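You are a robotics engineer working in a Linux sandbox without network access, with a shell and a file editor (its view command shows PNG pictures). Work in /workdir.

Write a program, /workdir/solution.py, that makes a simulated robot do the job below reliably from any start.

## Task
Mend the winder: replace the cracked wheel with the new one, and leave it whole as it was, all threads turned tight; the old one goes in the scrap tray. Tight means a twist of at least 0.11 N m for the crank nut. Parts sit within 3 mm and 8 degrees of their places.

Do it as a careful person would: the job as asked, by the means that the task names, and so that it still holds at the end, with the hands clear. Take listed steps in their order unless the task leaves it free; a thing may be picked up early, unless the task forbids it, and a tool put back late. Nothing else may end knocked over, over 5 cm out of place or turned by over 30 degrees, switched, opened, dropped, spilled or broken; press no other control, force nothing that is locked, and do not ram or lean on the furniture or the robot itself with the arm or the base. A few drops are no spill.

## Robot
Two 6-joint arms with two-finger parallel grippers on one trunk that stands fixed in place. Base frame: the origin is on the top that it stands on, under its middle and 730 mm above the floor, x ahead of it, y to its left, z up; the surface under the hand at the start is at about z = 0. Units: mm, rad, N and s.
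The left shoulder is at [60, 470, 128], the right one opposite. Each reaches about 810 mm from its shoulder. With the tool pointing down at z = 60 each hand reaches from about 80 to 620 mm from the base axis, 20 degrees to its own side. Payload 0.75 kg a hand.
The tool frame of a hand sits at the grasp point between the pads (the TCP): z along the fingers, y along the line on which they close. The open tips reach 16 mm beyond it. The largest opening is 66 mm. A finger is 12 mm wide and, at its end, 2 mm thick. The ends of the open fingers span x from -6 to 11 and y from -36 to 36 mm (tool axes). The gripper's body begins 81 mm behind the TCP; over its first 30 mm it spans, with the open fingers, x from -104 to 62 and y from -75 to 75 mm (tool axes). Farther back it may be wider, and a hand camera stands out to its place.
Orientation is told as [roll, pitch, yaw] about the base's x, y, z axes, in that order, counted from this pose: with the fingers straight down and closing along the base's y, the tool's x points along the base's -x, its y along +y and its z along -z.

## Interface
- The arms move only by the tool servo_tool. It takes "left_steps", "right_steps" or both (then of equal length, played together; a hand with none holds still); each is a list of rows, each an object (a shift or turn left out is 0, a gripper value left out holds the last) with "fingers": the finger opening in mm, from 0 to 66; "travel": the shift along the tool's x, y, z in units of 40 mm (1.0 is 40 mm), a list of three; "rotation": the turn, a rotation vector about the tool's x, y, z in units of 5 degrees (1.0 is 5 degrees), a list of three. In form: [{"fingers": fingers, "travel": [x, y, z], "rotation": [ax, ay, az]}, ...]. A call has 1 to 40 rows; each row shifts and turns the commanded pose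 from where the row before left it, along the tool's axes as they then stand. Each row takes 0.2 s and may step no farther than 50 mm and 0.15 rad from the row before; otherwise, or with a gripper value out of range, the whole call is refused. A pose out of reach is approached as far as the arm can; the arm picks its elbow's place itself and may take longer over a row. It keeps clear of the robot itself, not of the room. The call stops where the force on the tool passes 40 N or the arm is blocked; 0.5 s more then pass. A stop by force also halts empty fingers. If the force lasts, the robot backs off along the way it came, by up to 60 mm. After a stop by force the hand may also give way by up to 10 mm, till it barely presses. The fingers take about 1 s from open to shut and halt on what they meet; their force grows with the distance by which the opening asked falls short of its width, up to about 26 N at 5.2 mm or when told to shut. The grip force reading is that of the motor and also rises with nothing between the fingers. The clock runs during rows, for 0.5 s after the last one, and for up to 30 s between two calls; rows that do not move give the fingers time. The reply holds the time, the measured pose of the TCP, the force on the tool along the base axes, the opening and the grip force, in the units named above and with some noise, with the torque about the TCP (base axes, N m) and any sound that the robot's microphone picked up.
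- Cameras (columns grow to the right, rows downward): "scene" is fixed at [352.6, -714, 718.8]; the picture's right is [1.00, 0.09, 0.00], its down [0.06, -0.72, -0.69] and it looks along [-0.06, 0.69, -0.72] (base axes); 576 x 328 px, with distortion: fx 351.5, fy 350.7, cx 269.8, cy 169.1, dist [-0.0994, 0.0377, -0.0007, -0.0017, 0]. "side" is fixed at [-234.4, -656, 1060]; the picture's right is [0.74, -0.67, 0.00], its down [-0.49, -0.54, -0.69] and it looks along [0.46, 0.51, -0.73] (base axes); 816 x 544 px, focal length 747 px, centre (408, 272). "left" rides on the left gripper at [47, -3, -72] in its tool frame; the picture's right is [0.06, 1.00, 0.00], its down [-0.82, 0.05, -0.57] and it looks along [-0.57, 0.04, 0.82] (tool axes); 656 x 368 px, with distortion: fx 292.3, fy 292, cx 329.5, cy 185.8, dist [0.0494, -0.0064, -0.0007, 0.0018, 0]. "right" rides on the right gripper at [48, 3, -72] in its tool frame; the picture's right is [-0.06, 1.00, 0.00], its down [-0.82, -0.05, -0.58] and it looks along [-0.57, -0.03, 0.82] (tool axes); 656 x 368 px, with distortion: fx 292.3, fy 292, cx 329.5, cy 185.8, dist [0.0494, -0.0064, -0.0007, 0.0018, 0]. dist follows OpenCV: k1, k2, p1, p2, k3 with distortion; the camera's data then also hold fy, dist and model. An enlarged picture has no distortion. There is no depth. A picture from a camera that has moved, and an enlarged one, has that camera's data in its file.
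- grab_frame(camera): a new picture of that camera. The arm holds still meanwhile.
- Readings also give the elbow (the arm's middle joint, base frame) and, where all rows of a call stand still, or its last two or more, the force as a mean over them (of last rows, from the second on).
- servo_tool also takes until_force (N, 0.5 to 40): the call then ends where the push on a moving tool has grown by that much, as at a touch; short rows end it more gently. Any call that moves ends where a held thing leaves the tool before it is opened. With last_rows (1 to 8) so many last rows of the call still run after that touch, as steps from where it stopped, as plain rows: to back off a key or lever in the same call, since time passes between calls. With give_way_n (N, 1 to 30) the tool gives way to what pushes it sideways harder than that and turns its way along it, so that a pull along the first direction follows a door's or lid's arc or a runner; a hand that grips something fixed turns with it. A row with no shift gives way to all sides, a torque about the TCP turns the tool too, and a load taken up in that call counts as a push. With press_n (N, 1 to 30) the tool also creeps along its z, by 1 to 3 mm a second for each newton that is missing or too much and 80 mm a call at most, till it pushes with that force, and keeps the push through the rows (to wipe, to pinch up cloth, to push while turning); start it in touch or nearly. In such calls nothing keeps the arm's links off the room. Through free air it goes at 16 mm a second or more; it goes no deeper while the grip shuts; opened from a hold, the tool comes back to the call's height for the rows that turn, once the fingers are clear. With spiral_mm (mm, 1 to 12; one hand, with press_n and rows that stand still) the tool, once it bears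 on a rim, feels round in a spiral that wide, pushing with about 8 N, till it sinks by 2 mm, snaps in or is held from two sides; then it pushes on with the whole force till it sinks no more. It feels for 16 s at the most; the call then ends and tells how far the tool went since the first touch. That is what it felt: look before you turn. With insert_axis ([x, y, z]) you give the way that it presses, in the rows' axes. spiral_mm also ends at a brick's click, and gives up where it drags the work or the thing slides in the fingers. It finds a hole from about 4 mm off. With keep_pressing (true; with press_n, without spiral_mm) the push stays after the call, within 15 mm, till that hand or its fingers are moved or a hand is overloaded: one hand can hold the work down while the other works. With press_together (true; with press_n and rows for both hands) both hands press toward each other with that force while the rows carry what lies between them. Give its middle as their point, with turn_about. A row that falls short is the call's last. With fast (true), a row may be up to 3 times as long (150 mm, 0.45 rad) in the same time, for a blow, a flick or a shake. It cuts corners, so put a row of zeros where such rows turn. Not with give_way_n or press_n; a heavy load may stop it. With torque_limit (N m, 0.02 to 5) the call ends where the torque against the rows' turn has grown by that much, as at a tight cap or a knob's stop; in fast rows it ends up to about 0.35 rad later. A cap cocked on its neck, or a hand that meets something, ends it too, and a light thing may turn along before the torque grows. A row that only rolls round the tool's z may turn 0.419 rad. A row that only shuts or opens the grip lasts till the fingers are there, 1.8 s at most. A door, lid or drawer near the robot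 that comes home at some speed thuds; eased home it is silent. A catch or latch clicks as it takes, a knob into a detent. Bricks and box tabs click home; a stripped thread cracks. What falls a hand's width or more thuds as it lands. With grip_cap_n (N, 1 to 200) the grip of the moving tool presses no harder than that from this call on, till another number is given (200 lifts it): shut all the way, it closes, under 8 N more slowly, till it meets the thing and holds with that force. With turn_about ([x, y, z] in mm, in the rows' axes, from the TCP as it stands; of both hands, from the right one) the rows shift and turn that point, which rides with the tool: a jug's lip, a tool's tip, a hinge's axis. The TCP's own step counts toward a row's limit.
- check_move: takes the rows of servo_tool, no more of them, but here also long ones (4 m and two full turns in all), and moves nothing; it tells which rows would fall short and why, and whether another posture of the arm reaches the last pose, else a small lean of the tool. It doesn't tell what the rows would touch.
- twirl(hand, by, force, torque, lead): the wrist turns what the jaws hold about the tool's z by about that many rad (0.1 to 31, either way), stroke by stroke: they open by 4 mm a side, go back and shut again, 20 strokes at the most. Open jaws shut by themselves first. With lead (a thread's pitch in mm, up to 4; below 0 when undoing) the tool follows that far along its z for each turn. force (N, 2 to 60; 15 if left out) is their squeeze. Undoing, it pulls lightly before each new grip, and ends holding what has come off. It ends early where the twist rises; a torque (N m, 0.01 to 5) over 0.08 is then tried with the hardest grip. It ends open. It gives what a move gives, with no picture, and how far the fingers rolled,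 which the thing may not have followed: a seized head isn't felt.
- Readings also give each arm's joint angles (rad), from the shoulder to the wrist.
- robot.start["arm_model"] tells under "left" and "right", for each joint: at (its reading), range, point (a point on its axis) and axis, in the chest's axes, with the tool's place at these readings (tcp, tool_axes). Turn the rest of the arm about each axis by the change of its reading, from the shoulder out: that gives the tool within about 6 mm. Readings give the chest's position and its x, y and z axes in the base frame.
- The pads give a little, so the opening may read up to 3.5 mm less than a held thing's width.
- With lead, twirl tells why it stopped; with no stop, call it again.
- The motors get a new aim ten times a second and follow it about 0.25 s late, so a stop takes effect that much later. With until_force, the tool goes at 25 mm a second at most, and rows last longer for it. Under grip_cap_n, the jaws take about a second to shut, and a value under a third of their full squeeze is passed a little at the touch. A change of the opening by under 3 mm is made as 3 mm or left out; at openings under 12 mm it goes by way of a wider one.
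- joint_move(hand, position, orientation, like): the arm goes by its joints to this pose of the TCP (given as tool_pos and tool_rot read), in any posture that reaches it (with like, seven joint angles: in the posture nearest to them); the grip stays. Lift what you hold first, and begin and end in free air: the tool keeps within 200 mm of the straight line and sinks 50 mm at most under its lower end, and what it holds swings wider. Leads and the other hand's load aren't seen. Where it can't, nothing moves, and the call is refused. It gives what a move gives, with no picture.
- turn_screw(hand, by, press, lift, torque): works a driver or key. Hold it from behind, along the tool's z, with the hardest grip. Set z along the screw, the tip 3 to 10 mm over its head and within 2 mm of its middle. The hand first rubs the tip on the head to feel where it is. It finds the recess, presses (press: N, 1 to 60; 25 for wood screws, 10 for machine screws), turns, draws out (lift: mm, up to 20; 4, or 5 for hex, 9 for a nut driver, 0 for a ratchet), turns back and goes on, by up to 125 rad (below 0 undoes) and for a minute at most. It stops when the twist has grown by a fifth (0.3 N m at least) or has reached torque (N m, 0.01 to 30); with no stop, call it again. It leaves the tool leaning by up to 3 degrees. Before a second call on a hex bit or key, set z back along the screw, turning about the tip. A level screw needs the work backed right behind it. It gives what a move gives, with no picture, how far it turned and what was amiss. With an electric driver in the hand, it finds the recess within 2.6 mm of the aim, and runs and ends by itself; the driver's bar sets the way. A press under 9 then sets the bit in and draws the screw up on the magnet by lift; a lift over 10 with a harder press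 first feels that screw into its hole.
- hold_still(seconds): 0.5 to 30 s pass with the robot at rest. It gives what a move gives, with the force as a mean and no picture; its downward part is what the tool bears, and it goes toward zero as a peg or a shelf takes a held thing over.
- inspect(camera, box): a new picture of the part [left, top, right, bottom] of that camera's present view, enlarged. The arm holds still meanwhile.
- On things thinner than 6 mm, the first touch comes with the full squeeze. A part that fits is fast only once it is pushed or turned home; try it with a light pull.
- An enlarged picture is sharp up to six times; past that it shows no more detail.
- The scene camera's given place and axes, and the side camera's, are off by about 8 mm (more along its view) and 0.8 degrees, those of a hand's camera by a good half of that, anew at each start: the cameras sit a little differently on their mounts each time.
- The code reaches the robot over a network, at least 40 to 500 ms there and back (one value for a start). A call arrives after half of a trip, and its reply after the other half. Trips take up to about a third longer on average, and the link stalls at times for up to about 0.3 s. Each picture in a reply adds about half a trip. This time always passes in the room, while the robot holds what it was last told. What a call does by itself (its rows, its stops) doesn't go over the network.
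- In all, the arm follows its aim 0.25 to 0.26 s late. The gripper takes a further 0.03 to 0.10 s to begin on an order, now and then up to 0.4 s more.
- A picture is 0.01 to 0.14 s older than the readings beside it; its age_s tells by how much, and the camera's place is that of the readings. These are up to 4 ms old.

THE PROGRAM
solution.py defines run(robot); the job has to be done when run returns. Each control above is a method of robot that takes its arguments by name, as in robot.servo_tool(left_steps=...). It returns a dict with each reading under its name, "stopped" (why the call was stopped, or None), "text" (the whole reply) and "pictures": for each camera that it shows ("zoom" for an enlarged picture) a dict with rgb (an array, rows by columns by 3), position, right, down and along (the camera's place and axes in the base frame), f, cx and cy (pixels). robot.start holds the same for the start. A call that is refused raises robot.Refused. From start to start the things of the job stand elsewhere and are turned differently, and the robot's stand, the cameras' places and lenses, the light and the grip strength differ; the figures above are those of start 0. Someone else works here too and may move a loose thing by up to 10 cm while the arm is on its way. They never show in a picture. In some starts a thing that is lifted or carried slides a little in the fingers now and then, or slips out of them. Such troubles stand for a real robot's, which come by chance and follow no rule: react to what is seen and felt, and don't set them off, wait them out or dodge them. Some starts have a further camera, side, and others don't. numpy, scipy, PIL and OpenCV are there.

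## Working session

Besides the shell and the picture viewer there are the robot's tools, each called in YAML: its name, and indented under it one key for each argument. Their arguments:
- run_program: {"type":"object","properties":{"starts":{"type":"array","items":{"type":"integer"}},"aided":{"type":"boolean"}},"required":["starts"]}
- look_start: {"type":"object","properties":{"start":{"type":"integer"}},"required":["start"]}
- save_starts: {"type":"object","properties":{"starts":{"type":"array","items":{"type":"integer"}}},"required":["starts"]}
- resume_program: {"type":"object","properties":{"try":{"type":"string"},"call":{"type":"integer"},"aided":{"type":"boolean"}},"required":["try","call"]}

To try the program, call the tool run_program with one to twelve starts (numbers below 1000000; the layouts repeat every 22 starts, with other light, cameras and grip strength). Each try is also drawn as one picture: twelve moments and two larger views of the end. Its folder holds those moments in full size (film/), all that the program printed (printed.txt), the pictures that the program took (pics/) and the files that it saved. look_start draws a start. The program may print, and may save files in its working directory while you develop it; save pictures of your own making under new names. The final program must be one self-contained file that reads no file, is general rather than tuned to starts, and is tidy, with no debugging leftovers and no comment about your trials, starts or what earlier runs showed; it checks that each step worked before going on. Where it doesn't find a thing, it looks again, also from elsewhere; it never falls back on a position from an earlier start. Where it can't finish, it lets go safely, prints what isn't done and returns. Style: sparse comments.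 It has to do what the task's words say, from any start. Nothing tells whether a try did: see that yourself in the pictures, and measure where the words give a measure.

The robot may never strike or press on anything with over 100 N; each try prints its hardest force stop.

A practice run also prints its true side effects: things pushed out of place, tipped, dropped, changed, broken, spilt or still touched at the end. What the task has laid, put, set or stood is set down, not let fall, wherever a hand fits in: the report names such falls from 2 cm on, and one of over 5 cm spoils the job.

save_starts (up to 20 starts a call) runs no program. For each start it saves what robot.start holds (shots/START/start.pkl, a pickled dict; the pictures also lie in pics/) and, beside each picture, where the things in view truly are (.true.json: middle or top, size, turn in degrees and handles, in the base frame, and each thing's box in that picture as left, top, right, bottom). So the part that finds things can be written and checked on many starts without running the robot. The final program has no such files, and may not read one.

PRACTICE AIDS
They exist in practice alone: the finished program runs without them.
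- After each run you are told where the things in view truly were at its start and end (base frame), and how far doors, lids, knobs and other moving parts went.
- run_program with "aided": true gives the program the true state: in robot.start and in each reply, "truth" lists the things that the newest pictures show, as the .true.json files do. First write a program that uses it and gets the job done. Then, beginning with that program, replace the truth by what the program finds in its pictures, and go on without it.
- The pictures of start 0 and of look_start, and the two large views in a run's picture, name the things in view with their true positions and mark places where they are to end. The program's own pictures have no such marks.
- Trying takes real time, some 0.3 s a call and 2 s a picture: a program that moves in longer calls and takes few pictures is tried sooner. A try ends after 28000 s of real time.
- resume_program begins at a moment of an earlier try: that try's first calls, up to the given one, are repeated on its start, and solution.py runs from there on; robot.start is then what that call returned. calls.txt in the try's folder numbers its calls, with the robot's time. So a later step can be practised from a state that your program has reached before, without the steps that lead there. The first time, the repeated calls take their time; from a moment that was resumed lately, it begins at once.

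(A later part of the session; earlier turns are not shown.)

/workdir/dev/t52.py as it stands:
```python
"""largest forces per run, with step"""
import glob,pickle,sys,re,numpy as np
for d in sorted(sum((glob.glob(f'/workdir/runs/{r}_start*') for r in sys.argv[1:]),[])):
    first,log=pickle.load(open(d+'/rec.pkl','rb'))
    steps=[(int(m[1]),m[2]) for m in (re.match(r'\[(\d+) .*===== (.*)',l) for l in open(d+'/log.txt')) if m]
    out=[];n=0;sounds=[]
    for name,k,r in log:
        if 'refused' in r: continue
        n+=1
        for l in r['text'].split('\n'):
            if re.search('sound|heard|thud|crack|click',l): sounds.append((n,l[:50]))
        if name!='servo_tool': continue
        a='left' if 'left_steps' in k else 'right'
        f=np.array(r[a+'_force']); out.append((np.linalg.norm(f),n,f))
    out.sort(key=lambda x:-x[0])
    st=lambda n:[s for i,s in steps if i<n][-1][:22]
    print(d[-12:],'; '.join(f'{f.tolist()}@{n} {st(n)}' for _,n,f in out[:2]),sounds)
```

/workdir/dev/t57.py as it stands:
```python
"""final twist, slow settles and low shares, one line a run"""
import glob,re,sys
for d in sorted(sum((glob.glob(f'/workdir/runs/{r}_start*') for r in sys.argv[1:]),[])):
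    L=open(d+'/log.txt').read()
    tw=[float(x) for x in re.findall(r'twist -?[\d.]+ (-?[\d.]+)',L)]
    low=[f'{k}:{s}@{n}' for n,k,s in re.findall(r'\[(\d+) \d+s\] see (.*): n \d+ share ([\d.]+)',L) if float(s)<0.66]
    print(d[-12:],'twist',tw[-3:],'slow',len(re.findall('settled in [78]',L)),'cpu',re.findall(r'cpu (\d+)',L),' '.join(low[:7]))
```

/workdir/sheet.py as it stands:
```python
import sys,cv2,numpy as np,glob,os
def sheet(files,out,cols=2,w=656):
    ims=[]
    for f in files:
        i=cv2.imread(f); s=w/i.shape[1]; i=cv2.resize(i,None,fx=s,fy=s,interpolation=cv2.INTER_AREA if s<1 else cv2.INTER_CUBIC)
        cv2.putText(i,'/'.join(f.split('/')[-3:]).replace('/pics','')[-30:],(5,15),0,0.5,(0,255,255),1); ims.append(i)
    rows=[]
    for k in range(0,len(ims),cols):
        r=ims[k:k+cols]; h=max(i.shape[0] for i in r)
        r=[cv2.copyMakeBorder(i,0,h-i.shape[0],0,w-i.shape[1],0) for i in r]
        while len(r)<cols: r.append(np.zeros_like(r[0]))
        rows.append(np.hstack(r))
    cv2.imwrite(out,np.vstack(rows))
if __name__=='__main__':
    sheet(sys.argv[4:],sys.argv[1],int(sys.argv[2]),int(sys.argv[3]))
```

run_program:
  starts: [270,271,272,273,274,275,276,277,278,279,280,281]

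```text
start 270: the program ran to its end; ended at 496 s after 288 calls; force stops 0; side effects: none; picture: runs/060_start270/film.png
truly, at the start (base frame, mm): new wheel middle [267.0, 213.0, 27.0], turned 151.0 degrees; crank middle [322.0, 62.0, 84.0], turned 90.0 degrees; crank nut middle [322.0, 40.0, 76.0], turned -90.0 degrees; cracked wheel middle [322.0, 40.0, 49.0], turned -90.0 degrees; scrap tray top [322.0, -260.0, 12.0], turned -90.0 degrees; winder base middle [322.0, -10.0, 87.0], turned -90.0 degrees; parts board middle [322.0, -10.0, 4.0], turned -90.0 degrees; scrap tray middle [322.0, -260.0, 23.0], turned -90.0 degrees; winder leaflet middle [570.0, -9.0, 133.0], turned -86.0 degrees
truly, at the end (base frame, mm): new wheel middle [322.0, 39.0, 49.0], turned -180.0 degrees; crank middle [322.0, 62.0, 84.0], turned 90.0 degrees; crank nut middle [322.0, 39.0, 76.0], turned -117.0 degrees; cracked wheel middle [329.0, -259.0, 31.0], turned -89.0 degrees; scrap tray top [322.0, -260.0, 12.0], turned -90.0 degrees; scrap tray middle [322.0, -260.0, 23.0], turned -90.0 degrees; thread reel middle [227.0, -590.0, 21.0], turned -90.0 degrees; winder base middle [322.0, -11.0, 87.0], turned -90.0 degrees; parts board middle [322.0, -10.0, 4.0], turned -90.0 degrees
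[178] Could not start the nut on its thread at this go: the fingers missed the nut.
[288] The winder is mended.

start 271: the program ran to its end; ended at 442 s after 280 calls; force stops 0; side effects: none; picture: runs/060_start271/film.png
truly, at the start (base frame, mm): new wheel middle [268.0, 235.0, 27.0], turned 80.0 degrees; crank middle [322.0, 62.0, 84.0], turned 90.0 degrees; crank nut middle [322.0, 40.0, 76.0], turned -90.0 degrees; cracked wheel middle [322.0, 40.0, 49.0], turned -90.0 degrees; scrap tray top [322.0, -260.0, 12.0], turned -90.0 degrees; winder base middle [322.0, -10.0, 87.0], turned -90.0 degrees; parts board middle [322.0, -10.0, 4.0], turned -90.0 degrees; scrap tray middle [322.0, -260.0, 23.0], turned -90.0 degrees; winder leaflet middle [579.0, 42.0, 133.0], turned -93.0 degrees
truly, at the end (base frame, mm): new wheel middle [321.0, 41.0, 49.0], turned 90.0 degrees; crank middle [321.0, 64.0, 84.0], turned 90.0 degrees; crank nut middle [321.0, 41.0, 76.0], turned 179.0 degrees; cracked wheel middle [311.0, -255.0, 31.0], turned -94.0 degrees; scrap tray top [322.0, -260.0, 12.0], turned -90.0 degrees; scrap tray middle [322.0, -260.0, 23.0], turned -90.0 degrees; thread reel middle [227.0, -590.0, 21.0], turned -90.0 degrees; winder base middle [321.0, -9.0, 87.0], turned -90.0 degrees; parts board middle [322.0, -10.0, 4.0], turned -90.0 degrees
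[280] The winder is mended.

start 272: the program ran to its end; ended at 525 s after 295 calls; force stops 0; side effects: none; picture: runs/060_start272/film.png
truly, at the start (base frame, mm): new wheel middle [328.0, 229.0, 27.0], turned -108.0 degrees; crank middle [322.0, 62.0, 84.0], turned 90.0 degrees; crank nut middle [322.0, 40.0, 76.0], turned -90.0 degrees; cracked wheel middle [322.0, 40.0, 49.0], turned -90.0 degrees; scrap tray top [322.0, -260.0, 12.0], turned -90.0 degrees; winder base middle [322.0, -10.0, 87.0], turned -90.0 degrees; parts board middle [322.0, -10.0, 4.0], turned -90.0 degrees; scrap tray middle [322.0, -260.0, 23.0], turned -90.0 degrees; winder leaflet middle [570.0, -27.0, 133.0], turned -96.0 degrees
truly, at the end (base frame, mm): new wheel middle [319.0, 42.0, 49.0], turned 1.0 degrees; crank middle [319.0, 64.0, 84.0], turned 91.0 degrees; crank nut middle [320.0, 42.0, 76.0], turned -170.0 degrees; cracked wheel middle [325.0, -260.0, 31.0], turned -90.0 degrees; scrap tray top [322.0, -260.0, 12.0], turned -90.0 degrees; scrap tray middle [322.0, -260.0, 23.0], turned -90.0 degrees; thread reel middle [227.0, -590.0, 21.0], turned -90.0 degrees; winder base middle [320.0, -8.0, 87.0], turned -89.0 degrees; parts board middle [322.0, -10.0, 4.0], turned -90.0 degrees
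[295] The winder is mended.

start 273: the program ran to its end; ended at 522 s after 315 calls; force stops 0; side effects: none; picture: runs/060_start273/film.png
truly, at the start (base frame, mm): new wheel middle [383.0, 305.0, 27.0], turned -94.0 degrees; crank middle [372.0, 112.0, 84.0], turned 90.0 degrees; crank nut middle [372.0, 90.0, 76.0], turned -90.0 degrees; cracked wheel middle [372.0, 90.0, 49.0], turned -90.0 degrees; scrap tray top [372.0, -210.0, 12.0], turned -90.0 degrees; winder base middle [372.0, 40.0, 87.0], turned -90.0 degrees; scrap tray middle [372.0, -210.0, 23.0], turned -90.0 degrees; parts board middle [372.0, 40.0, 4.0], turned -90.0 degrees; winder leaflet middle [610.0, 29.0, 133.0], turned -91.0 degrees
truly, at the end (base frame, mm): new wheel middle [370.0, 92.0, 49.0], turned 1.0 degrees; crank middle [369.0, 115.0, 84.0], turned 91.0 degrees; crank nut middle [369.0, 92.0, 76.0], turned 175.0 degrees; cracked wheel middle [377.0, -210.0, 31.0], turned -134.0 degrees; scrap tray top [372.0, -210.0, 12.0], turned -90.0 degrees; scrap tray middle [372.0, -210.0, 23.0], turned -90.0 degrees; thread reel middle [277.0, -540.0, 21.0], turned -90.0 degrees; parts board middle [372.0, 40.0, 4.0], turned -90.0 degrees; winder base middle [370.0, 42.0, 87.0], turned -89.0 degrees
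[315] The winder is mended.

start 274: the program ran to its end; ended at 444 s after 265 calls; force stops 0; side effects: none; picture: runs/060_start274/film.png
truly, at the start (base frame, mm): new wheel middle [298.0, 229.0, 27.0], turned -103.0 degrees; crank middle [322.0, 62.0, 84.0], turned 90.0 degrees; crank nut middle [322.0, 40.0, 76.0], turned -90.0 degrees; cracked wheel middle [322.0, 40.0, 49.0], turned -90.0 degrees; scrap tray top [322.0, -260.0, 12.0], turned -90.0 degrees; winder base middle [322.0, -10.0, 87.0], turned -90.0 degrees; parts board middle [322.0, -10.0, 4.0], turned -90.0 degrees; scrap tray middle [322.0, -260.0, 23.0], turned -90.0 degrees; winder leaflet middle [571.0, 33.0, 133.0], turned -94.0 degrees
truly, at the end (base frame, mm): new wheel middle [321.0, 41.0, 49.0], turned 1.0 degrees; crank middle [321.0, 64.0, 84.0], turned 91.0 degrees; crank nut middle [321.0, 41.0, 76.0], turned -166.0 degrees; cracked wheel middle [325.0, -257.0, 31.0], turned -88.0 degrees; scrap tray top [322.0, -260.0, 12.0], turned -90.0 degrees; scrap tray middle [322.0, -260.0, 23.0], turned -90.0 degrees; thread reel middle [227.0, -590.0, 21.0], turned -90.0 degrees; winder base middle [321.0, -9.0, 87.0], turned -90.0 degrees; parts board middle [322.0, -10.0, 4.0], turned -90.0 degrees
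[265] The winder is mended.

start 275: the program ran to its end; ended at 582 s after 285 calls; force stops 0; side effects: none; picture: runs/060_start275/film.png
truly, at the start (base frame, mm): new wheel middle [328.0, 247.0, 27.0], turned 178.0 degrees; crank middle [322.0, 62.0, 84.0], turned 90.0 degrees; crank nut middle [322.0, 40.0, 76.0], turned -90.0 degrees; cracked wheel middle [322.0, 40.0, 49.0], turned -90.0 degrees; scrap tray top [322.0, -260.0, 12.0], turned -90.0 degrees; winder base middle [322.0, -10.0, 87.0], turned -90.0 degrees; parts board middle [322.0, -10.0, 4.0], turned -90.0 degrees; scrap tray middle [322.0, -260.0, 23.0], turned -90.0 degrees; winder leaflet middle [576.0, -42.0, 133.0], turned -86.0 degrees
truly, at the end (base frame, mm): new wheel middle [320.0, 41.0, 49.0], turned -178.0 degrees; crank middle [319.0, 63.0, 84.0], turned 92.0 degrees; crank nut middle [320.0, 41.0, 76.0], turned 163.0 degrees; cracked wheel middle [324.0, -259.0, 31.0], turned -85.0 degrees; scrap tray top [322.0, -260.0, 12.0], turned -90.0 degrees; scrap tray middle [322.0, -260.0, 23.0], turned -90.0 degrees; winder base middle [321.0, -9.0, 87.0], turned -89.0 degrees; parts board middle [322.0, -10.0, 4.0], turned -90.0 degrees
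[285] The winder is mended.

start 276: the program ran to its end; ended at 529 s after 259 calls; force stops 0; side effects: none; picture: runs/060_start276/film.png
truly, at the start (base frame, mm): new wheel middle [376.0, 267.0, 27.0], turned 132.0 degrees; crank middle [372.0, 112.0, 84.0], turned 90.0 degrees; crank nut middle [372.0, 90.0, 76.0], turned -90.0 degrees; cracked wheel middle [372.0, 90.0, 49.0], turned -90.0 degrees; scrap tray top [372.0, -210.0, 12.0], turned -90.0 degrees; winder base middle [372.0, 40.0, 87.0], turned -90.0 degrees; parts board middle [372.0, 40.0, 4.0], turned -90.0 degrees; scrap tray middle [372.0, -210.0, 23.0], turned -90.0 degrees; winder leaflet middle [618.0, 52.0, 133.0], turned -89.0 degrees
truly, at the end (base frame, mm): new wheel middle [372.0, 90.0, 49.0], turned -180.0 degrees; crank middle [372.0, 113.0, 84.0], turned 90.0 degrees; crank nut middle [372.0, 90.0, 76.0], turned 177.0 degrees; cracked wheel middle [369.0, -208.0, 31.0], turned -135.0 degrees; scrap tray top [372.0, -210.0, 12.0], turned -90.0 degrees; scrap tray middle [372.0, -210.0, 23.0], turned -90.0 degrees; thread reel middle [277.0, -540.0, 21.0], turned -90.0 degrees; parts board middle [372.0, 40.0, 4.0], turned -90.0 degrees; winder base middle [372.0, 40.0, 87.0], turned -90.0 degrees
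[259] The winder is mended.

start 277: the program ran to its end; ended at 531 s after 302 calls; force stops 0; side effects: none; picture: runs/060_start277/film.png
truly, at the start (base frame, mm): new wheel middle [423.0, 361.0, 27.0], turned 55.0 degrees; crank middle [372.0, 162.0, 84.0], turned 90.0 degrees; crank nut middle [372.0, 140.0, 76.0], turned -90.0 degrees; cracked wheel middle [372.0, 140.0, 49.0], turned -90.0 degrees; scrap tray top [372.0, -160.0, 12.0], turned -90.0 degrees; winder base middle [372.0, 90.0, 87.0], turned -90.0 degrees; parts board middle [372.0, 90.0, 4.0], turned -90.0 degrees; scrap tray middle [372.0, -160.0, 23.0], turned -90.0 degrees; winder leaflet middle [627.0, 80.0, 133.0], turned -91.0 degrees
truly, at the end (base frame, mm): new wheel middle [371.0, 140.0, 49.0], turned 90.0 degrees; crank middle [371.0, 163.0, 84.0], turned 90.0 degrees; crank nut middle [371.0, 140.0, 76.0], turned 177.0 degrees; cracked wheel middle [371.0, -154.0, 31.0], turned -135.0 degrees; scrap tray top [372.0, -160.0, 12.0], turned -90.0 degrees; thread reel middle [277.0, -490.0, 21.0], turned -90.0 degrees; scrap tray middle [372.0, -160.0, 23.0], turned -90.0 degrees; parts board middle [372.0, 90.0, 4.0], turned -90.0 degrees; winder base middle [371.0, 90.0, 87.0], turned -90.0 degrees
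[72] Could not take the crank off at this go: the crank slipped out of the fingers.
[302] The winder is mended.

start 278: the program ran to its end; ended at 467 s after 294 calls; force stops 0; side effects: none; picture: runs/060_start278/film.png
truly, at the start (base frame, mm): new wheel middle [334.0, 318.0, 27.0], turned 135.0 degrees; crank middle [372.0, 162.0, 84.0], turned 90.0 degrees; crank nut middle [372.0, 140.0, 76.0], turned -90.0 degrees; cracked wheel middle [372.0, 140.0, 49.0], turned -90.0 degrees; scrap tray top [372.0, -160.0, 12.0], turned -90.0 degrees; winder base middle [372.0, 90.0, 87.0], turned -90.0 degrees; scrap tray middle [372.0, -160.0, 23.0], turned -90.0 degrees; parts board middle [372.0, 90.0, 4.0], turned -90.0 degrees; winder leaflet middle [604.0, 135.0, 133.0], turned -88.0 degrees
truly, at the end (base frame, mm): new wheel middle [370.0, 140.0, 49.0], turned 180.0 degrees; crank middle [371.0, 163.0, 84.0], turned 90.0 degrees; crank nut middle [370.0, 140.0, 76.0], turned -153.0 degrees; cracked wheel middle [376.0, -162.0, 31.0], turned -134.0 degrees; scrap tray top [372.0, -160.0, 12.0], turned -90.0 degrees; scrap tray middle [372.0, -160.0, 23.0], turned -90.0 degrees; parts board middle [372.0, 90.0, 4.0], turned -90.0 degrees; winder base middle [371.0, 90.0, 87.0], turned -89.0 degrees
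[294] The winder is mended.

start 279: the program ran to its end; ended at 513 s after 318 calls; force stops 0; side effects: none; picture: runs/060_start279/film.png
truly, at the start (base frame, mm): new wheel middle [348.0, 177.0, 27.0], turned 17.0 degrees; crank middle [372.0, 12.0, 84.0], turned 90.0 degrees; crank nut middle [372.0, -10.0, 76.0], turned -90.0 degrees; cracked wheel middle [372.0, -10.0, 49.0], turned -90.0 degrees; scrap tray top [372.0, -310.0, 12.0], turned -90.0 degrees; winder base middle [372.0, -60.0, 87.0], turned -90.0 degrees; scrap tray middle [372.0, -310.0, 23.0], turned -90.0 degrees; parts board middle [372.0, -60.0, 4.0], turned -90.0 degrees; winder leaflet middle [630.0, -53.0, 133.0], turned -88.0 degrees
truly, at the end (base frame, mm): new wheel middle [370.0, -11.0, 49.0], turned 1.0 degrees; crank middle [369.0, 11.0, 84.0], turned 91.0 degrees; crank nut middle [370.0, -11.0, 76.0], turned 176.0 degrees; cracked wheel middle [375.0, -307.0, 31.0], turned -105.0 degrees; scrap tray top [372.0, -310.0, 12.0], turned -90.0 degrees; scrap tray middle [372.0, -310.0, 23.0], turned -90.0 degrees; winder base middle [371.0, -61.0, 87.0], turned -89.0 degrees; parts board middle [372.0, -60.0, 4.0], turned -90.0 degrees; thread reel middle [277.0, -640.0, 21.0], turned -90.0 degrees
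[211] Could not start the nut on its thread at this go: the nut is askew in the fingers.
[318] The winder is mended.

start 280: the program ran to its end; ended at 544 s after 291 calls; force stops 0; side effects: none; picture: runs/060_start280/film.png
truly, at the start (base frame, mm): new wheel middle [381.0, 214.0, 27.0], turned -112.0 degrees; crank middle [322.0, 62.0, 84.0], turned 90.0 degrees; crank nut middle [322.0, 40.0, 76.0], turned -90.0 degrees; cracked wheel middle [322.0, 40.0, 49.0], turned -90.0 degrees; scrap tray top [322.0, -260.0, 12.0], turned -90.0 degrees; winder base middle [322.0, -10.0, 87.0], turned -90.0 degrees; parts board middle [322.0, -10.0, 4.0], turned -90.0 degrees; scrap tray middle [322.0, -260.0, 23.0], turned -90.0 degrees; winder leaflet middle [586.0, -13.0, 133.0], turned -91.0 degrees
truly, at the end (base frame, mm): new wheel middle [321.0, 41.0, 49.0], turned -91.0 degrees; crank middle [321.0, 64.0, 84.0], turned 89.0 degrees; crank nut middle [321.0, 41.0, 76.0], turned 152.0 degrees; cracked wheel middle [323.0, -259.0, 31.0], turned 75.0 degrees; scrap tray top [322.0, -260.0, 12.0], turned -90.0 degrees; scrap tray middle [322.0, -260.0, 23.0], turned -90.0 degrees; thread reel middle [227.0, -590.0, 21.0], turned -90.0 degrees; winder base middle [321.0, -9.0, 87.0], turned -90.0 degrees; parts board middle [322.0, -10.0, 4.0], turned -90.0 degrees
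[291] The winder is mended.

start 281: the program ran to its end; ended at 581 s after 314 calls; force stops 0; side effects: none; picture: runs/060_start281/film.png
truly, at the start (base frame, mm): new wheel middle [408.0, 163.0, 27.0], turned -175.0 degrees; crank middle [322.0, 12.0, 84.0], turned 90.0 degrees; crank nut middle [322.0, -10.0, 76.0], turned -90.0 degrees; cracked wheel middle [322.0, -10.0, 49.0], turned -90.0 degrees; scrap tray top [322.0, -310.0, 12.0], turned -90.0 degrees; winder base middle [322.0, -60.0, 87.0], turned -90.0 degrees; parts board middle [322.0, -60.0, 4.0], turned -90.0 degrees; scrap tray middle [322.0, -310.0, 23.0], turned -90.0 degrees; winder leaflet middle [589.0, -60.0, 133.0], turned -90.0 degrees
truly, at the end (base frame, mm): new wheel middle [322.0, -10.0, 49.0], turned -179.0 degrees; crank middle [321.0, 13.0, 84.0], turned 91.0 degrees; crank nut middle [322.0, -9.0, 76.0], turned 146.0 degrees; cracked wheel middle [321.0, -310.0, 31.0], turned -84.0 degrees; scrap tray top [322.0, -310.0, 12.0], turned -90.0 degrees; scrap tray middle [322.0, -310.0, 23.0], turned -90.0 degrees; winder base middle [322.0, -59.0, 87.0], turned -90.0 degrees; parts board middle [322.0, -60.0, 4.0], turned -90.0 degrees
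[314] The winder is mended.
```

```bash
cd /workdir && python3 dev/t57.py 060 | cut -c1-130; python3 dev/t52.py 060 | cut -c1-170; grep -nE "^\[(16[6-9]|17[0-9]|18[0-6]) " runs/060_start270/log.txt | cut -c1-170 | head -50
```

```text
060_start270 twist [0.139, 0.174, 0.283] slow 1 cpu ['19'] nut:0.00@186 nut:0.51@190
060_start271 twist [0.174, 0.166, 0.3] slow 1 cpu ['14'] 
060_start272 twist [0.186, 0.168, 0.252] slow 2 cpu ['13'] 
060_start273 twist [0.13, 0.174, 0.199] slow 3 cpu ['14'] cracked wheel:0.01@118
060_start274 twist [0.158, 0.159, 0.378] slow 0 cpu ['13'] 
060_start275 twist [0.171, 0.094, 0.294] slow 2 cpu ['13'] 
060_start276 twist [0.1, 0.168, 0.193] slow 0 cpu ['13'] 
060_start277 twist [0.151, 0.189, 0.33] slow 0 cpu ['28'] 
060_start278 twist [0.158, 0.172, 0.208] slow 1 cpu ['13'] 
060_start279 twist [0.148, 0.159, 0.293] slow 3 cpu ['15'] 
060_start280 twist [0.13, 0.171, 0.199] slow 0 cpu ['13'] 
060_start281 twist [-0.039, 0.118, 0.258] slow 2 cpu ['16'] crank:0.00@167
060_start270 [0.2, 1.9, 13.1]@80 take the crank off; [-2.0, 3.4, -12.3]@212 start the nut on its t []
060_start271 [0.5, 2.5, 12.1]@161 fit the crank; [-0.2, 4.8, 11.2]@166 fit the crank []
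060_start272 [-2.3, 2.9, -11.6]@209 start the nut on its t; [0.3, 1.5, 9.6]@148 fit the new wheel []
060_start273 [-0.4, 0.1, 10.6]@173 fit the new wheel; [0.6, -3.5, -7.8]@236 start the nut on its t []
060_start274 [-0.7, -0.4, -9.9]@191 start the nut on its t; [-2.2, -6.4, -2.0]@87 take the cracked wheel []
060_start275 [0.2, 1.9, 11.4]@176 fit the crank; [-2.3, 2.3, -10.2]@206 start the nut on its t []
060_start276 [-0.1, 0.5, 10.4]@194 start the nut on its t; [-0.7, 2.3, 8.7]@81 take the crank off []
060_start277 [-0.7, -1.4, 10.9]@110 get back the part that; [-0.2, 0.2, 9.9]@57 take the nut off []
060_start278 [-1.0, 1.8, -11.9]@211 start the nut on its t; [-0.5, 1.1, 10.3]@63 take the nut off []
060_start279 [-1.1, -1.4, 9.7]@78 take the nut off; [-4.2, -6.1, -6.3]@248 start the nut on its t []
060_start280 [0.2, 1.8, 10.7]@86 take the crank off; [-1.1, 2.5, -10.5]@207 start the nut on its t []
060_start281 [-1.5, 0.8, 11.1]@94 take the crank off; [-0.8, 2.4, 8.5]@75 take the nut off []
142:[166 297s] slip [ 0.4 -0.1  5. ] yaw 0.0 tip [ 0.  -0.1] wanted 4.8 [0.0, -1.2, 1.1]
143:[167 298s] slip [ 0.3 -0.2  0.3] yaw 0.0 tip [ 0.2 -0.4] wanted 0.0 [-0.3, 1.8, 5.1]
144:[168 299s] slip [ 0.5 -0.2  0.2] yaw 0.0 tip [-0.  -0.1] wanted -1.5 [2.0, -2.6, 2.2]
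145:[169 300s] slip [ 0.3 -0.3  0.2] yaw 0.1 tip [0.1 0. ] wanted -1.5 [0.6, 0.1, 3.9]
146:[172 304s] see crank: n 95 share 0.87 d [0.  0.3 1. ] [-3.3 -0.3 -0.1] sd [0.1 0.2 0.5] [0.5 0.4 0.1]
147:[172 304s]     crank [324.4  40.5  59.1] yaw 0.3 tip [-0.3  3.2] | tool [324.1  51.2 123.1] yaw 89.9 tip [ 0.2 -0.6]
148:[172 304s] ===== start the nut on its thread
149:[172 304s] aim nut 0 [186.8 148.5  19.5] yaw -33.9 tip [0. 0.]
150:[175 311s]    guess 0 [186.8 148.5   0. ] yaw 56.1 tip [0. 0.] 76 0.79
151:[175 311s]    guess 2 [186.8 148.5   0. ] yaw -123.9 tip [0. 0.] 40 0.4
152:[175 311s] roughness [4. 4.] [-0.05  0.35  0.94]
153:[175 311s] see nut: n 75 share 0.78 d [ 0.1 -0.9  1.2] [-0.1  0.  -0. ] sd [0.1 0.2 0.4] [0.3 0.3 5.8]
154:[175 311s]     nut [187.3 148.4   0.6] yaw 56.1 tip [-0. -0.] | tool [185.4 146.1  73.4] yaw -34.1 tip [0.1 0.2]
155:[175 311s] aim nut 0 [187.3 148.4  20.1] yaw -33.9 tip [0. 0.]
156:[176 314s] settled in 1 [-1.1  0.6 -2. ] [ 5.  2. -3.]
157:[177 315s] settled in 1 [-0.8  0.2 -0.1] [ 4. -0. -2.]
158:[177 315s] pick [-0.71  0.31 -0.11  0.   -0.   -0.  ]
160:[178 318s] ===== let go
161:[180 321s] ===== check on the winder
162:[183 326s] candidates [[1.66, 324.03, 42.96, 0.0], [1.22, 326.53, -62.04, -3.14], [1.19, 324.03, 20.46, 0.0]]
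163:[183 326s] see winder: n 343 share 0.97 d [ 0.9  0.7 -1. ] [ 0.2 -0.  -0. ] sd [0.1 0.2 0.3] [0.1 0.1 0.1]
164:[183 326s]     winder [324.7  40.5   0. ] yaw 0.3 tip [0. 0.] | tool [324.5  77.  216.9] yaw -89.9 tip [ 0.2 -0.1]
165:[183 326s] ===== start the nut on its thread
166:[183 326s] aim nut 0 [187.3 148.2  20.3] yaw -153.9 tip [0. 0.]
167:[186 332s]    guess 0 [187.3 148.2   0.8] yaw 56.1 tip [-0. -0.] 0 0.0
168:[186 332s]    guess 2 [187.3 148.2   0.8] yaw -123.9 tip [-0. -0.] 0 0.0
169:[186 332s] roughness [2. 2.] [ 0.3  -0.15  0.94]
170:[186 332s] see nut: n 0 share 0.00 d [0. 0. 0.] [-0. -0.  0.] sd [4.4 4.4 1.5] [0.3 0.3 5.8]
```

```bash
cd /workdir && grep -nE "^\[(19[8-9]|20[0-9]|21[0-2]) " runs/060_start279/log.txt | cut -c1-170 | head -40
```

```text
144:[198 322s] see crank: n 81 share 0.87 d [0.6 0.5 0.3] [-2.4 -0.8  0.5] sd [0.1 0.3 0.6] [1.  0.4 0.2]
145:[198 322s]     crank [365.1  -4.8  58.8] yaw 1.1 tip [-0.9  2.4] | tool [365.    6.8 123.5] yaw 90.9 tip [-0.1  9. ]
146:[198 322s] ===== start the nut on its thread
147:[198 322s] aim nut 0 [ 214.8 -148.9   19.5] yaw 95.0 tip [0. 0.]
148:[202 333s]    guess 0 [ 214.8 -148.9    0. ] yaw -175.0 tip [0. 0.] 72 0.75
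149:[202 333s]    guess 2 [ 214.8 -148.9    0. ] yaw 5.0 tip [0. 0.] 35 0.35
150:[202 333s] roughness [3. 3.] [0.04 0.38 0.92]
151:[202 333s] see nut: n 73 share 0.76 d [-0.9 -0.1  1. ] [-0.1  0.   0. ] sd [0.1 0.2 0.4] [0.4 0.3 5.8]
152:[202 333s]     nut [ 215.4 -149.1    0.2] yaw -175.0 tip [0. 0.] | tool [ 211.7 -150.3   65.3] yaw 95.2 tip [0.3 0.8]
153:[202 333s] aim nut 0 [ 215.4 -149.1   19.7] yaw 95.0 tip [0. 0.]
154:[203 336s] settled in 1 [ 1.  -0.2  0.8] [ 5.  1. -1.]
155:[204 337s] settled in 1 [0.8 0.6 0.9] [ 5. -1.  2.]
156:[204 337s] pick [ 0.44  0.83  0.93 -0.    0.    0.  ]
157:[208 344s] see winder: n 123 share 0.99 d [-2.7 -1.8 -0.6] [-0.1 -0.1  0.1] sd [0.1 0.2 0.2] [0.3 0.2 0.3]
158:[208 344s]     winder [362.7  -6.2  -0. ] yaw 0.6 tip [-0.  0.] | tool [343.9  -7.  119.1] yaw 90.2 tip [-0.8 -1.4]
159:[211 348s] see held nut: n 63 share 0.82 d [ 0.3  0.8 -1.7] [ 5. -1. -0.] sd [0.1 0.5 0.4] [0.5 0.4 0.1]
160:[211 348s]     grip [ 0.1  1.3 19.8] yaw -90.1 tip [1.  4.8]
162:[211 348s] ===== let go
```

run_program:
  starts: [282,283,284,285,286,287,288,289,290,291,292,293]

```text
start 282: the program ran to its end; ended at 561 s after 283 calls; force stops 0; side effects: none; picture: runs/061_start282/film.png
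truly, at the start (base frame, mm): new wheel middle [366.0, 304.0, 27.0], turned -147.0 degrees; crank middle [322.0, 62.0, 84.0], turned 90.0 degrees; crank nut middle [322.0, 40.0, 76.0], turned -90.0 degrees; cracked wheel middle [322.0, 40.0, 49.0], turned -90.0 degrees; scrap tray top [322.0, -260.0, 12.0], turned -90.0 degrees; winder base middle [322.0, -10.0, 87.0], turned -90.0 degrees; scrap tray middle [322.0, -260.0, 23.0], turned -90.0 degrees; parts board middle [322.0, -10.0, 4.0], turned -90.0 degrees; winder leaflet middle [565.0, -47.0, 133.0], turned -91.0 degrees
truly, at the end (base frame, mm): new wheel middle [321.0, 40.0, 49.0], turned 180.0 degrees; crank middle [321.0, 63.0, 84.0], turned 90.0 degrees; crank nut middle [321.0, 41.0, 76.0], turned -160.0 degrees; cracked wheel middle [334.0, -257.0, 31.0], turned -103.0 degrees; scrap tray top [322.0, -260.0, 12.0], turned -90.0 degrees; scrap tray middle [322.0, -260.0, 23.0], turned -90.0 degrees; winder base middle [321.0, -9.0, 87.0], turned -90.0 degrees; parts board middle [322.0, -10.0, 4.0], turned -90.0 degrees
[283] The winder is mended.

start 283: the program ran to its end; ended at 511 s after 296 calls; force stops 0; side effects: none; picture: runs/061_start283/film.png
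truly, at the start (base frame, mm): new wheel middle [443.0, 328.0, 27.0], turned 21.0 degrees; crank middle [372.0, 162.0, 84.0], turned 90.0 degrees; crank nut middle [372.0, 140.0, 76.0], turned -90.0 degrees; cracked wheel middle [372.0, 140.0, 49.0], turned -90.0 degrees; scrap tray top [372.0, -160.0, 12.0], turned -90.0 degrees; winder base middle [372.0, 90.0, 87.0], turned -90.0 degrees; scrap tray middle [372.0, -160.0, 23.0], turned -90.0 degrees; parts board middle [372.0, 90.0, 4.0], turned -90.0 degrees; winder leaflet middle [632.0, 131.0, 133.0], turned -92.0 degrees
truly, at the end (base frame, mm): new wheel middle [372.0, 140.0, 49.0], turned -179.0 degrees; crank middle [372.0, 162.0, 84.0], turned 91.0 degrees; crank nut middle [372.0, 140.0, 76.0], turned -162.0 degrees; cracked wheel middle [376.0, -156.0, 31.0], turned -105.0 degrees; scrap tray top [372.0, -160.0, 12.0], turned -90.0 degrees; thread reel middle [277.0, -490.0, 21.0], turned -90.0 degrees; scrap tray middle [372.0, -160.0, 23.0], turned -90.0 degrees; parts board middle [372.0, 90.0, 4.0], turned -90.0 degrees; winder base middle [372.0, 90.0, 87.0], turned -90.0 degrees
[296] The winder is mended.

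start 284: the program ran to its end; ended at 573 s after 293 calls; force stops 0; side effects: none; picture: runs/061_start284/film.png
truly, at the start (base frame, mm): new wheel middle [383.0, 332.0, 27.0], turned -24.0 degrees; crank middle [322.0, 112.0, 84.0], turned 90.0 degrees; crank nut middle [322.0, 90.0, 76.0], turned -90.0 degrees; cracked wheel middle [322.0, 90.0, 49.0], turned -90.0 degrees; scrap tray top [322.0, -210.0, 12.0], turned -90.0 degrees; winder base middle [322.0, 40.0, 87.0], turned -90.0 degrees; parts board middle [322.0, 40.0, 4.0], turned -90.0 degrees; scrap tray middle [322.0, -210.0, 23.0], turned -90.0 degrees; winder leaflet middle [565.0, 12.0, 133.0], turned -91.0 degrees
truly, at the end (base frame, mm): new wheel middle [322.0, 90.0, 49.0], turned 1.0 degrees; crank middle [322.0, 113.0, 84.0], turned 91.0 degrees; crank nut middle [322.0, 90.0, 76.0], turned -170.0 degrees; cracked wheel middle [323.0, -202.0, 31.0], turned -103.0 degrees; scrap tray top [322.0, -210.0, 12.0], turned -90.0 degrees; scrap tray middle [322.0, -210.0, 23.0], turned -90.0 degrees; parts board middle [322.0, 40.0, 4.0], turned -90.0 degrees; winder base middle [322.0, 40.0, 87.0], turned -90.0 degrees
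[293] The winder is mended.

start 285: the program ran to its end; ended at 471 s after 295 calls; force stops 0; side effects: none; picture: runs/061_start285/film.png
truly, at the start (base frame, mm): new wheel middle [379.0, 295.0, 27.0], turned -39.0 degrees; crank middle [372.0, 112.0, 84.0], turned 90.0 degrees; crank nut middle [372.0, 90.0, 76.0], turned -90.0 degrees; cracked wheel middle [372.0, 90.0, 49.0], turned -90.0 degrees; scrap tray top [372.0, -210.0, 12.0], turned -90.0 degrees; winder base middle [372.0, 40.0, 87.0], turned -90.0 degrees; parts board middle [372.0, 40.0, 4.0], turned -90.0 degrees; scrap tray middle [372.0, -210.0, 23.0], turned -90.0 degrees; winder leaflet middle [610.0, 92.0, 133.0], turned -91.0 degrees
truly, at the end (base frame, mm): new wheel middle [370.0, 90.0, 49.0], turned 2.0 degrees; crank middle [370.0, 113.0, 84.0], turned 92.0 degrees; crank nut middle [370.0, 91.0, 76.0], turned 176.0 degrees; cracked wheel middle [377.0, -209.0, 31.0], turned -133.0 degrees; scrap tray top [372.0, -210.0, 12.0], turned -90.0 degrees; scrap tray middle [372.0, -210.0, 23.0], turned -90.0 degrees; parts board middle [372.0, 40.0, 4.0], turned -90.0 degrees; winder base middle [371.0, 41.0, 87.0], turned -89.0 degrees
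[295] The winder is mended.

start 286: the program ran to its end; ended at 455 s after 288 calls; force stops 0; side effects: none; picture: runs/061_start286/film.png
truly, at the start (base frame, mm): new wheel middle [375.0, 227.0, 27.0], turned 174.0 degrees; crank middle [372.0, 12.0, 84.0], turned 90.0 degrees; crank nut middle [372.0, -10.0, 76.0], turned -90.0 degrees; cracked wheel middle [372.0, -10.0, 49.0], turned -90.0 degrees; scrap tray top [372.0, -310.0, 12.0], turned -90.0 degrees; winder base middle [372.0, -60.0, 87.0], turned -90.0 degrees; parts board middle [372.0, -60.0, 4.0], turned -90.0 degrees; scrap tray middle [372.0, -310.0, 23.0], turned -90.0 degrees; winder leaflet middle [632.0, -41.0, 133.0], turned -89.0 degrees
truly, at the end (base frame, mm): new wheel middle [370.0, -11.0, 49.0], turned -179.0 degrees; crank middle [370.0, 12.0, 84.0], turned 91.0 degrees; crank nut middle [370.0, -11.0, 76.0], turned 83.0 degrees; cracked wheel middle [378.0, -307.0, 31.0], turned -165.0 degrees; scrap tray top [372.0, -310.0, 12.0], turned -90.0 degrees; scrap tray middle [372.0, -310.0, 23.0], turned -90.0 degrees; winder base middle [371.0, -61.0, 87.0], turned -90.0 degrees; parts board middle [372.0, -60.0, 4.0], turned -90.0 degrees
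[288] The winder is mended.

start 287: the program ran to its end; ended at 471 s after 295 calls; force stops 0; side effects: none; picture: runs/061_start287/film.png
truly, at the start (base frame, mm): new wheel middle [294.0, 231.0, 27.0], turned -88.0 degrees; crank middle [272.0, 12.0, 84.0], turned 90.0 degrees; crank nut middle [272.0, -10.0, 76.0], turned -90.0 degrees; cracked wheel middle [272.0, -10.0, 49.0], turned -90.0 degrees; scrap tray top [272.0, -310.0, 12.0], turned -90.0 degrees; winder base middle [272.0, -60.0, 87.0], turned -90.0 degrees; winder leaflet middle [522.0, -65.0, 133.0], turned -88.0 degrees; parts board middle [272.0, -60.0, 4.0], turned -90.0 degrees; scrap tray middle [272.0, -310.0, 23.0], turned -90.0 degrees
truly, at the end (base frame, mm): new wheel middle [270.0, -6.0, 49.0], turned 0.0 degrees; crank middle [270.0, 16.0, 84.0], turned 90.0 degrees; crank nut middle [270.0, -6.0, 76.0], turned 118.0 degrees; cracked wheel middle [275.0, -308.0, 31.0], turned -91.0 degrees; scrap tray top [272.0, -310.0, 12.0], turned -90.0 degrees; scrap tray middle [272.0, -310.0, 23.0], turned -90.0 degrees; winder base middle [270.0, -56.0, 87.0], turned -89.0 degrees; parts board middle [272.0, -60.0, 4.0], turned -90.0 degrees; thread reel middle [177.0, -640.0, 21.0], turned -90.0 degrees
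[295] The winder is mended.

start 288: the program ran to its end; ended at 458 s after 295 calls; force stops 0; side effects: none; picture: runs/061_start288/film.png
truly, at the start (base frame, mm): new wheel middle [350.0, 287.0, 27.0], turned -155.0 degrees; crank middle [372.0, 112.0, 84.0], turned 90.0 degrees; crank nut middle [372.0, 90.0, 76.0], turned -90.0 degrees; cracked wheel middle [372.0, 90.0, 49.0], turned -90.0 degrees; scrap tray top [372.0, -210.0, 12.0], turned -90.0 degrees; winder base middle [372.0, 40.0, 87.0], turned -90.0 degrees; scrap tray middle [372.0, -210.0, 23.0], turned -90.0 degrees; parts board middle [372.0, 40.0, 4.0], turned -90.0 degrees; winder leaflet middle [607.0, 77.0, 133.0], turned -90.0 degrees
truly, at the end (base frame, mm): new wheel middle [370.0, 92.0, 49.0], turned -89.0 degrees; crank middle [369.0, 115.0, 84.0], turned 91.0 degrees; crank nut middle [370.0, 92.0, 76.0], turned 160.0 degrees; cracked wheel middle [375.0, -210.0, 31.0], turned -134.0 degrees; scrap tray top [372.0, -210.0, 12.0], turned -90.0 degrees; scrap tray middle [372.0, -210.0, 23.0], turned -90.0 degrees; thread reel middle [277.0, -540.0, 21.0], turned -90.0 degrees; parts board middle [372.0, 40.0, 4.0], turned -90.0 degrees; winder base middle [370.0, 42.0, 87.0], turned -90.0 degrees
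[295] The winder is mended.

start 289: the program ran to its end; ended at 486 s after 294 calls; force stops 0; side effects: none; picture: runs/061_start289/film.png
truly, at the start (base frame, mm): new wheel middle [451.0, 308.0, 27.0], turned -136.0 degrees; crank middle [372.0, 112.0, 84.0], turned 90.0 degrees; crank nut middle [372.0, 90.0, 76.0], turned -90.0 degrees; cracked wheel middle [372.0, 90.0, 49.0], turned -90.0 degrees; scrap tray top [372.0, -210.0, 12.0], turned -90.0 degrees; winder base middle [372.0, 40.0, 87.0], turned -90.0 degrees; parts board middle [372.0, 40.0, 4.0], turned -90.0 degrees; scrap tray middle [372.0, -210.0, 23.0], turned -90.0 degrees; winder leaflet middle [639.0, 40.0, 133.0], turned -90.0 degrees
truly, at the end (base frame, mm): new wheel middle [371.0, 90.0, 49.0], turned -180.0 degrees; crank middle [371.0, 113.0, 84.0], turned 90.0 degrees; crank nut middle [371.0, 90.0, 76.0], turned 177.0 degrees; cracked wheel middle [377.0, -207.0, 31.0], turned -119.0 degrees; scrap tray top [372.0, -210.0, 12.0], turned -90.0 degrees; scrap tray middle [372.0, -210.0, 23.0], turned -90.0 degrees; thread reel middle [277.0, -540.0, 21.0], turned -90.0 degrees; parts board middle [372.0, 40.0, 4.0], turned -90.0 degrees; winder base middle [371.0, 40.0, 87.0], turned -90.0 degrees
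[294] The winder is mended.

start 290: the program ran to its end; ended at 445 s after 275 calls; force stops 0; side effects: none; picture: runs/061_start290/film.png
truly, at the start (base frame, mm): new wheel middle [317.0, 324.0, 27.0], turned 179.0 degrees; crank middle [372.0, 162.0, 84.0], turned 90.0 degrees; crank nut middle [372.0, 140.0, 76.0], turned -90.0 degrees; cracked wheel middle [372.0, 140.0, 49.0], turned -90.0 degrees; scrap tray top [372.0, -160.0, 12.0], turned -90.0 degrees; winder base middle [372.0, 90.0, 87.0], turned -90.0 degrees; scrap tray middle [372.0, -160.0, 23.0], turned -90.0 degrees; parts board middle [372.0, 90.0, 4.0], turned -90.0 degrees; winder leaflet middle [604.0, 120.0, 133.0], turned -88.0 degrees
truly, at the end (base frame, mm): new wheel middle [369.0, 141.0, 49.0], turned -179.0 degrees; crank middle [369.0, 164.0, 84.0], turned 91.0 degrees; crank nut middle [369.0, 141.0, 76.0], turned 178.0 degrees; cracked wheel middle [373.0, -160.0, 31.0], turned 165.0 degrees; scrap tray top [372.0, -160.0, 12.0], turned -90.0 degrees; scrap tray middle [372.0, -160.0, 23.0], turned -90.0 degrees; winder base middle [369.0, 91.0, 87.0], turned -89.0 degrees; parts board middle [372.0, 90.0, 4.0], turned -90.0 degrees
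[275] The winder is mended.

start 291: the program ran to its end; ended at 459 s after 263 calls; force stops 0; side effects: none; picture: runs/061_start291/film.png
truly, at the start (base frame, mm): new wheel middle [301.0, 231.0, 27.0], turned -156.0 degrees; crank middle [322.0, 62.0, 84.0], turned 90.0 degrees; crank nut middle [322.0, 40.0, 76.0], turned -90.0 degrees; cracked wheel middle [322.0, 40.0, 49.0], turned -90.0 degrees; scrap tray top [322.0, -260.0, 12.0], turned -90.0 degrees; winder base middle [322.0, -10.0, 87.0], turned -90.0 degrees; parts board middle [322.0, -10.0, 4.0], turned -90.0 degrees; winder leaflet middle [555.0, 5.0, 133.0], turned -90.0 degrees; scrap tray middle [322.0, -260.0, 23.0], turned -90.0 degrees
truly, at the end (base frame, mm): new wheel middle [321.0, 40.0, 49.0], turned -180.0 degrees; crank middle [322.0, 62.0, 84.0], turned 90.0 degrees; crank nut middle [322.0, 40.0, 76.0], turned 170.0 degrees; cracked wheel middle [327.0, -256.0, 31.0], turned -88.0 degrees; scrap tray top [322.0, -260.0, 12.0], turned -90.0 degrees; scrap tray middle [322.0, -260.0, 23.0], turned -90.0 degrees; winder base middle [322.0, -10.0, 87.0], turned -90.0 degrees; parts board middle [322.0, -10.0, 4.0], turned -90.0 degrees
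[263] The winder is mended.

start 292: the program ran to its end; ended at 457 s after 284 calls; force stops 0; side effects: none; picture: runs/061_start292/film.png
truly, at the start (base frame, mm): new wheel middle [267.0, 213.0, 27.0], turned 151.0 degrees; crank middle [322.0, 62.0, 84.0], turned 90.0 degrees; crank nut middle [322.0, 40.0, 76.0], turned -90.0 degrees; cracked wheel middle [322.0, 40.0, 49.0], turned -90.0 degrees; scrap tray top [322.0, -260.0, 12.0], turned -90.0 degrees; winder base middle [322.0, -10.0, 87.0], turned -90.0 degrees; parts board middle [322.0, -10.0, 4.0], turned -90.0 degrees; scrap tray middle [322.0, -260.0, 23.0], turned -90.0 degrees; winder leaflet middle [570.0, -9.0, 133.0], turned -86.0 degrees
truly, at the end (base frame, mm): new wheel middle [320.0, 42.0, 49.0], turned -179.0 degrees; crank middle [320.0, 65.0, 84.0], turned 91.0 degrees; crank nut middle [320.0, 42.0, 76.0], turned -123.0 degrees; cracked wheel middle [329.0, -262.0, 31.0], turned -91.0 degrees; scrap tray top [322.0, -260.0, 12.0], turned -90.0 degrees; scrap tray middle [322.0, -260.0, 23.0], turned -90.0 degrees; thread reel middle [227.0, -590.0, 21.0], turned -90.0 degrees; winder base middle [321.0, -8.0, 87.0], turned -90.0 degrees; parts board middle [322.0, -10.0, 4.0], turned -90.0 degrees; side rail middle [187.0, 432.0, -303.0], turned -90.0 degrees
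[284] The winder is mended.

start 293: the program ran to its end; ended at 471 s after 279 calls; force stops 0; side effects: none; picture: runs/061_start293/film.png
truly, at the start (base frame, mm): new wheel middle [268.0, 235.0, 27.0], turned 80.0 degrees; crank middle [322.0, 62.0, 84.0], turned 90.0 degrees; crank nut middle [322.0, 40.0, 76.0], turned -90.0 degrees; cracked wheel middle [322.0, 40.0, 49.0], turned -90.0 degrees; scrap tray top [322.0, -260.0, 12.0], turned -90.0 degrees; winder base middle [322.0, -10.0, 87.0], turned -90.0 degrees; parts board middle [322.0, -10.0, 4.0], turned -90.0 degrees; scrap tray middle [322.0, -260.0, 23.0], turned -90.0 degrees; winder leaflet middle [579.0, 42.0, 133.0], turned -93.0 degrees
truly, at the end (base frame, mm): new wheel middle [322.0, 39.0, 49.0], turned 90.0 degrees; crank middle [322.0, 62.0, 84.0], turned 90.0 degrees; crank nut middle [322.0, 40.0, 76.0], turned -167.0 degrees; cracked wheel middle [327.0, -258.0, 31.0], turned -88.0 degrees; scrap tray top [322.0, -260.0, 12.0], turned -90.0 degrees; scrap tray middle [322.0, -260.0, 23.0], turned -90.0 degrees; winder base middle [322.0, -10.0, 87.0], turned -90.0 degrees; parts board middle [322.0, -10.0, 4.0], turned -90.0 degrees
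[279] The winder is mended.
```

```bash
cd /workdir && python3 dev/t57.py 061 | cut -c1-110; grep -nE "see new wheel|boss" runs/061_start288/log.txt | cut -c1-100; ls runs/061_start288/pics | grep -v json | tr '\n' ' ' | cut -c1-1500
```

```text
061_start282 twist [-0.025, 0.134, 0.202] slow 1 cpu ['12'] 
061_start283 twist [0.047, 0.173, 0.281] slow 1 cpu ['13'] cracked wheel:0.05@102
061_start284 twist [0.154, 0.16, 0.193] slow 1 cpu ['16'] held cracked wheel:0.17@128
061_start285 twist [0.163, 0.15, 0.274] slow 4 cpu ['13'] 
061_start286 twist [0.158, 0.157, 0.247] slow 0 cpu ['11'] 
061_start287 twist [0.16, 0.128, 0.198] slow 3 cpu ['14'] 
061_start288 twist [0.151, 0.147, 0.242] slow 1 cpu ['13'] 
061_start289 twist [0.187, 0.179, 0.217] slow 1 cpu ['13'] 
061_start290 twist [0.148, 0.149, 0.282] slow 1 cpu ['13'] 
061_start291 twist [0.183, 0.177, 0.411] slow 0 cpu ['13'] held crank:0.09@76 held crank:0.17@77
061_start292 twist [0.175, 0.188, 0.286] slow 1 cpu ['12'] 
061_start293 twist [0.141, 0.148, 0.193] slow 1 cpu ['12'] 
104:[131 229s] see new wheel: n 154 share 0.98 d [ 0.8 -2.7  0.6] [ 0.  0. -0.] sd [0.1 0.2 0.4] [0.
107:[134 234s] see new wheel: n 119 share 0.98 d [-0.1  0.1 -0. ] [ 0.2  0.1 -0. ] sd [0.1 0.1 0.2] 
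109:[135 234s] see new wheel: n 39 share 1.00 d [-0.1  0.  -0.1] [-0.  -0.  -0.9] sd [0.1 0.1 0.2] [
111:[135 234s] boss 26.0 2.7501619277783966
128:[157 265s] see new wheel: n 102 share 0.95 d [-0.4  0.6  0.2] [-1.7  0.3 -0. ] sd [0.1 0.2 0.2] 
133:[160 266s] boss 1.0000000000000013 3.0736018828095744
000_left.png 000_right.png 000_scene.png 000_side.png 004_zoom.png 007_zoom.png 010_left.png 012_left.png 016_left.png 022_zoom.png 028_zoom.png 035_zoom.png 043_zoom.png 050_zoom.png 056_zoom.png 062_zoom.png 068_zoom.png 080_zoom.png 088_left.png 089_zoom.png 093_zoom.png 105_zoom.png 113_left.png 121_zoom.png 130_right.png 132_right.png 136_right.png 146_right.png 148_right.png 150_zoom.png 156_right.png 160_left.png 164_left.png 165_zoom.png 172_left.png 175_zoom.png 189_left.png 191_left.png 192_zoom.png 195_zoom.png 206_left.png 207_zoom.png 220_zoom.png 223_zoom.png 232_left.png 235_zoom.png 248_zoom.png 258_zoom.png 263_zoom.png 270_zoom.png 275_zoom.png 282_zoom.png 291_zoom.png 295_zoom.png 329_zoom.png 334_left.png 335_zoom.png 
```

```bash
cd /workdir && P=runs/061_start288/pics; python3 sheet.py dev/wheel_look.png 2 600 $P/160_left.png $P/164_left.png $P/334_left.png $P/016_left.png
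```

```text
(no output)
```

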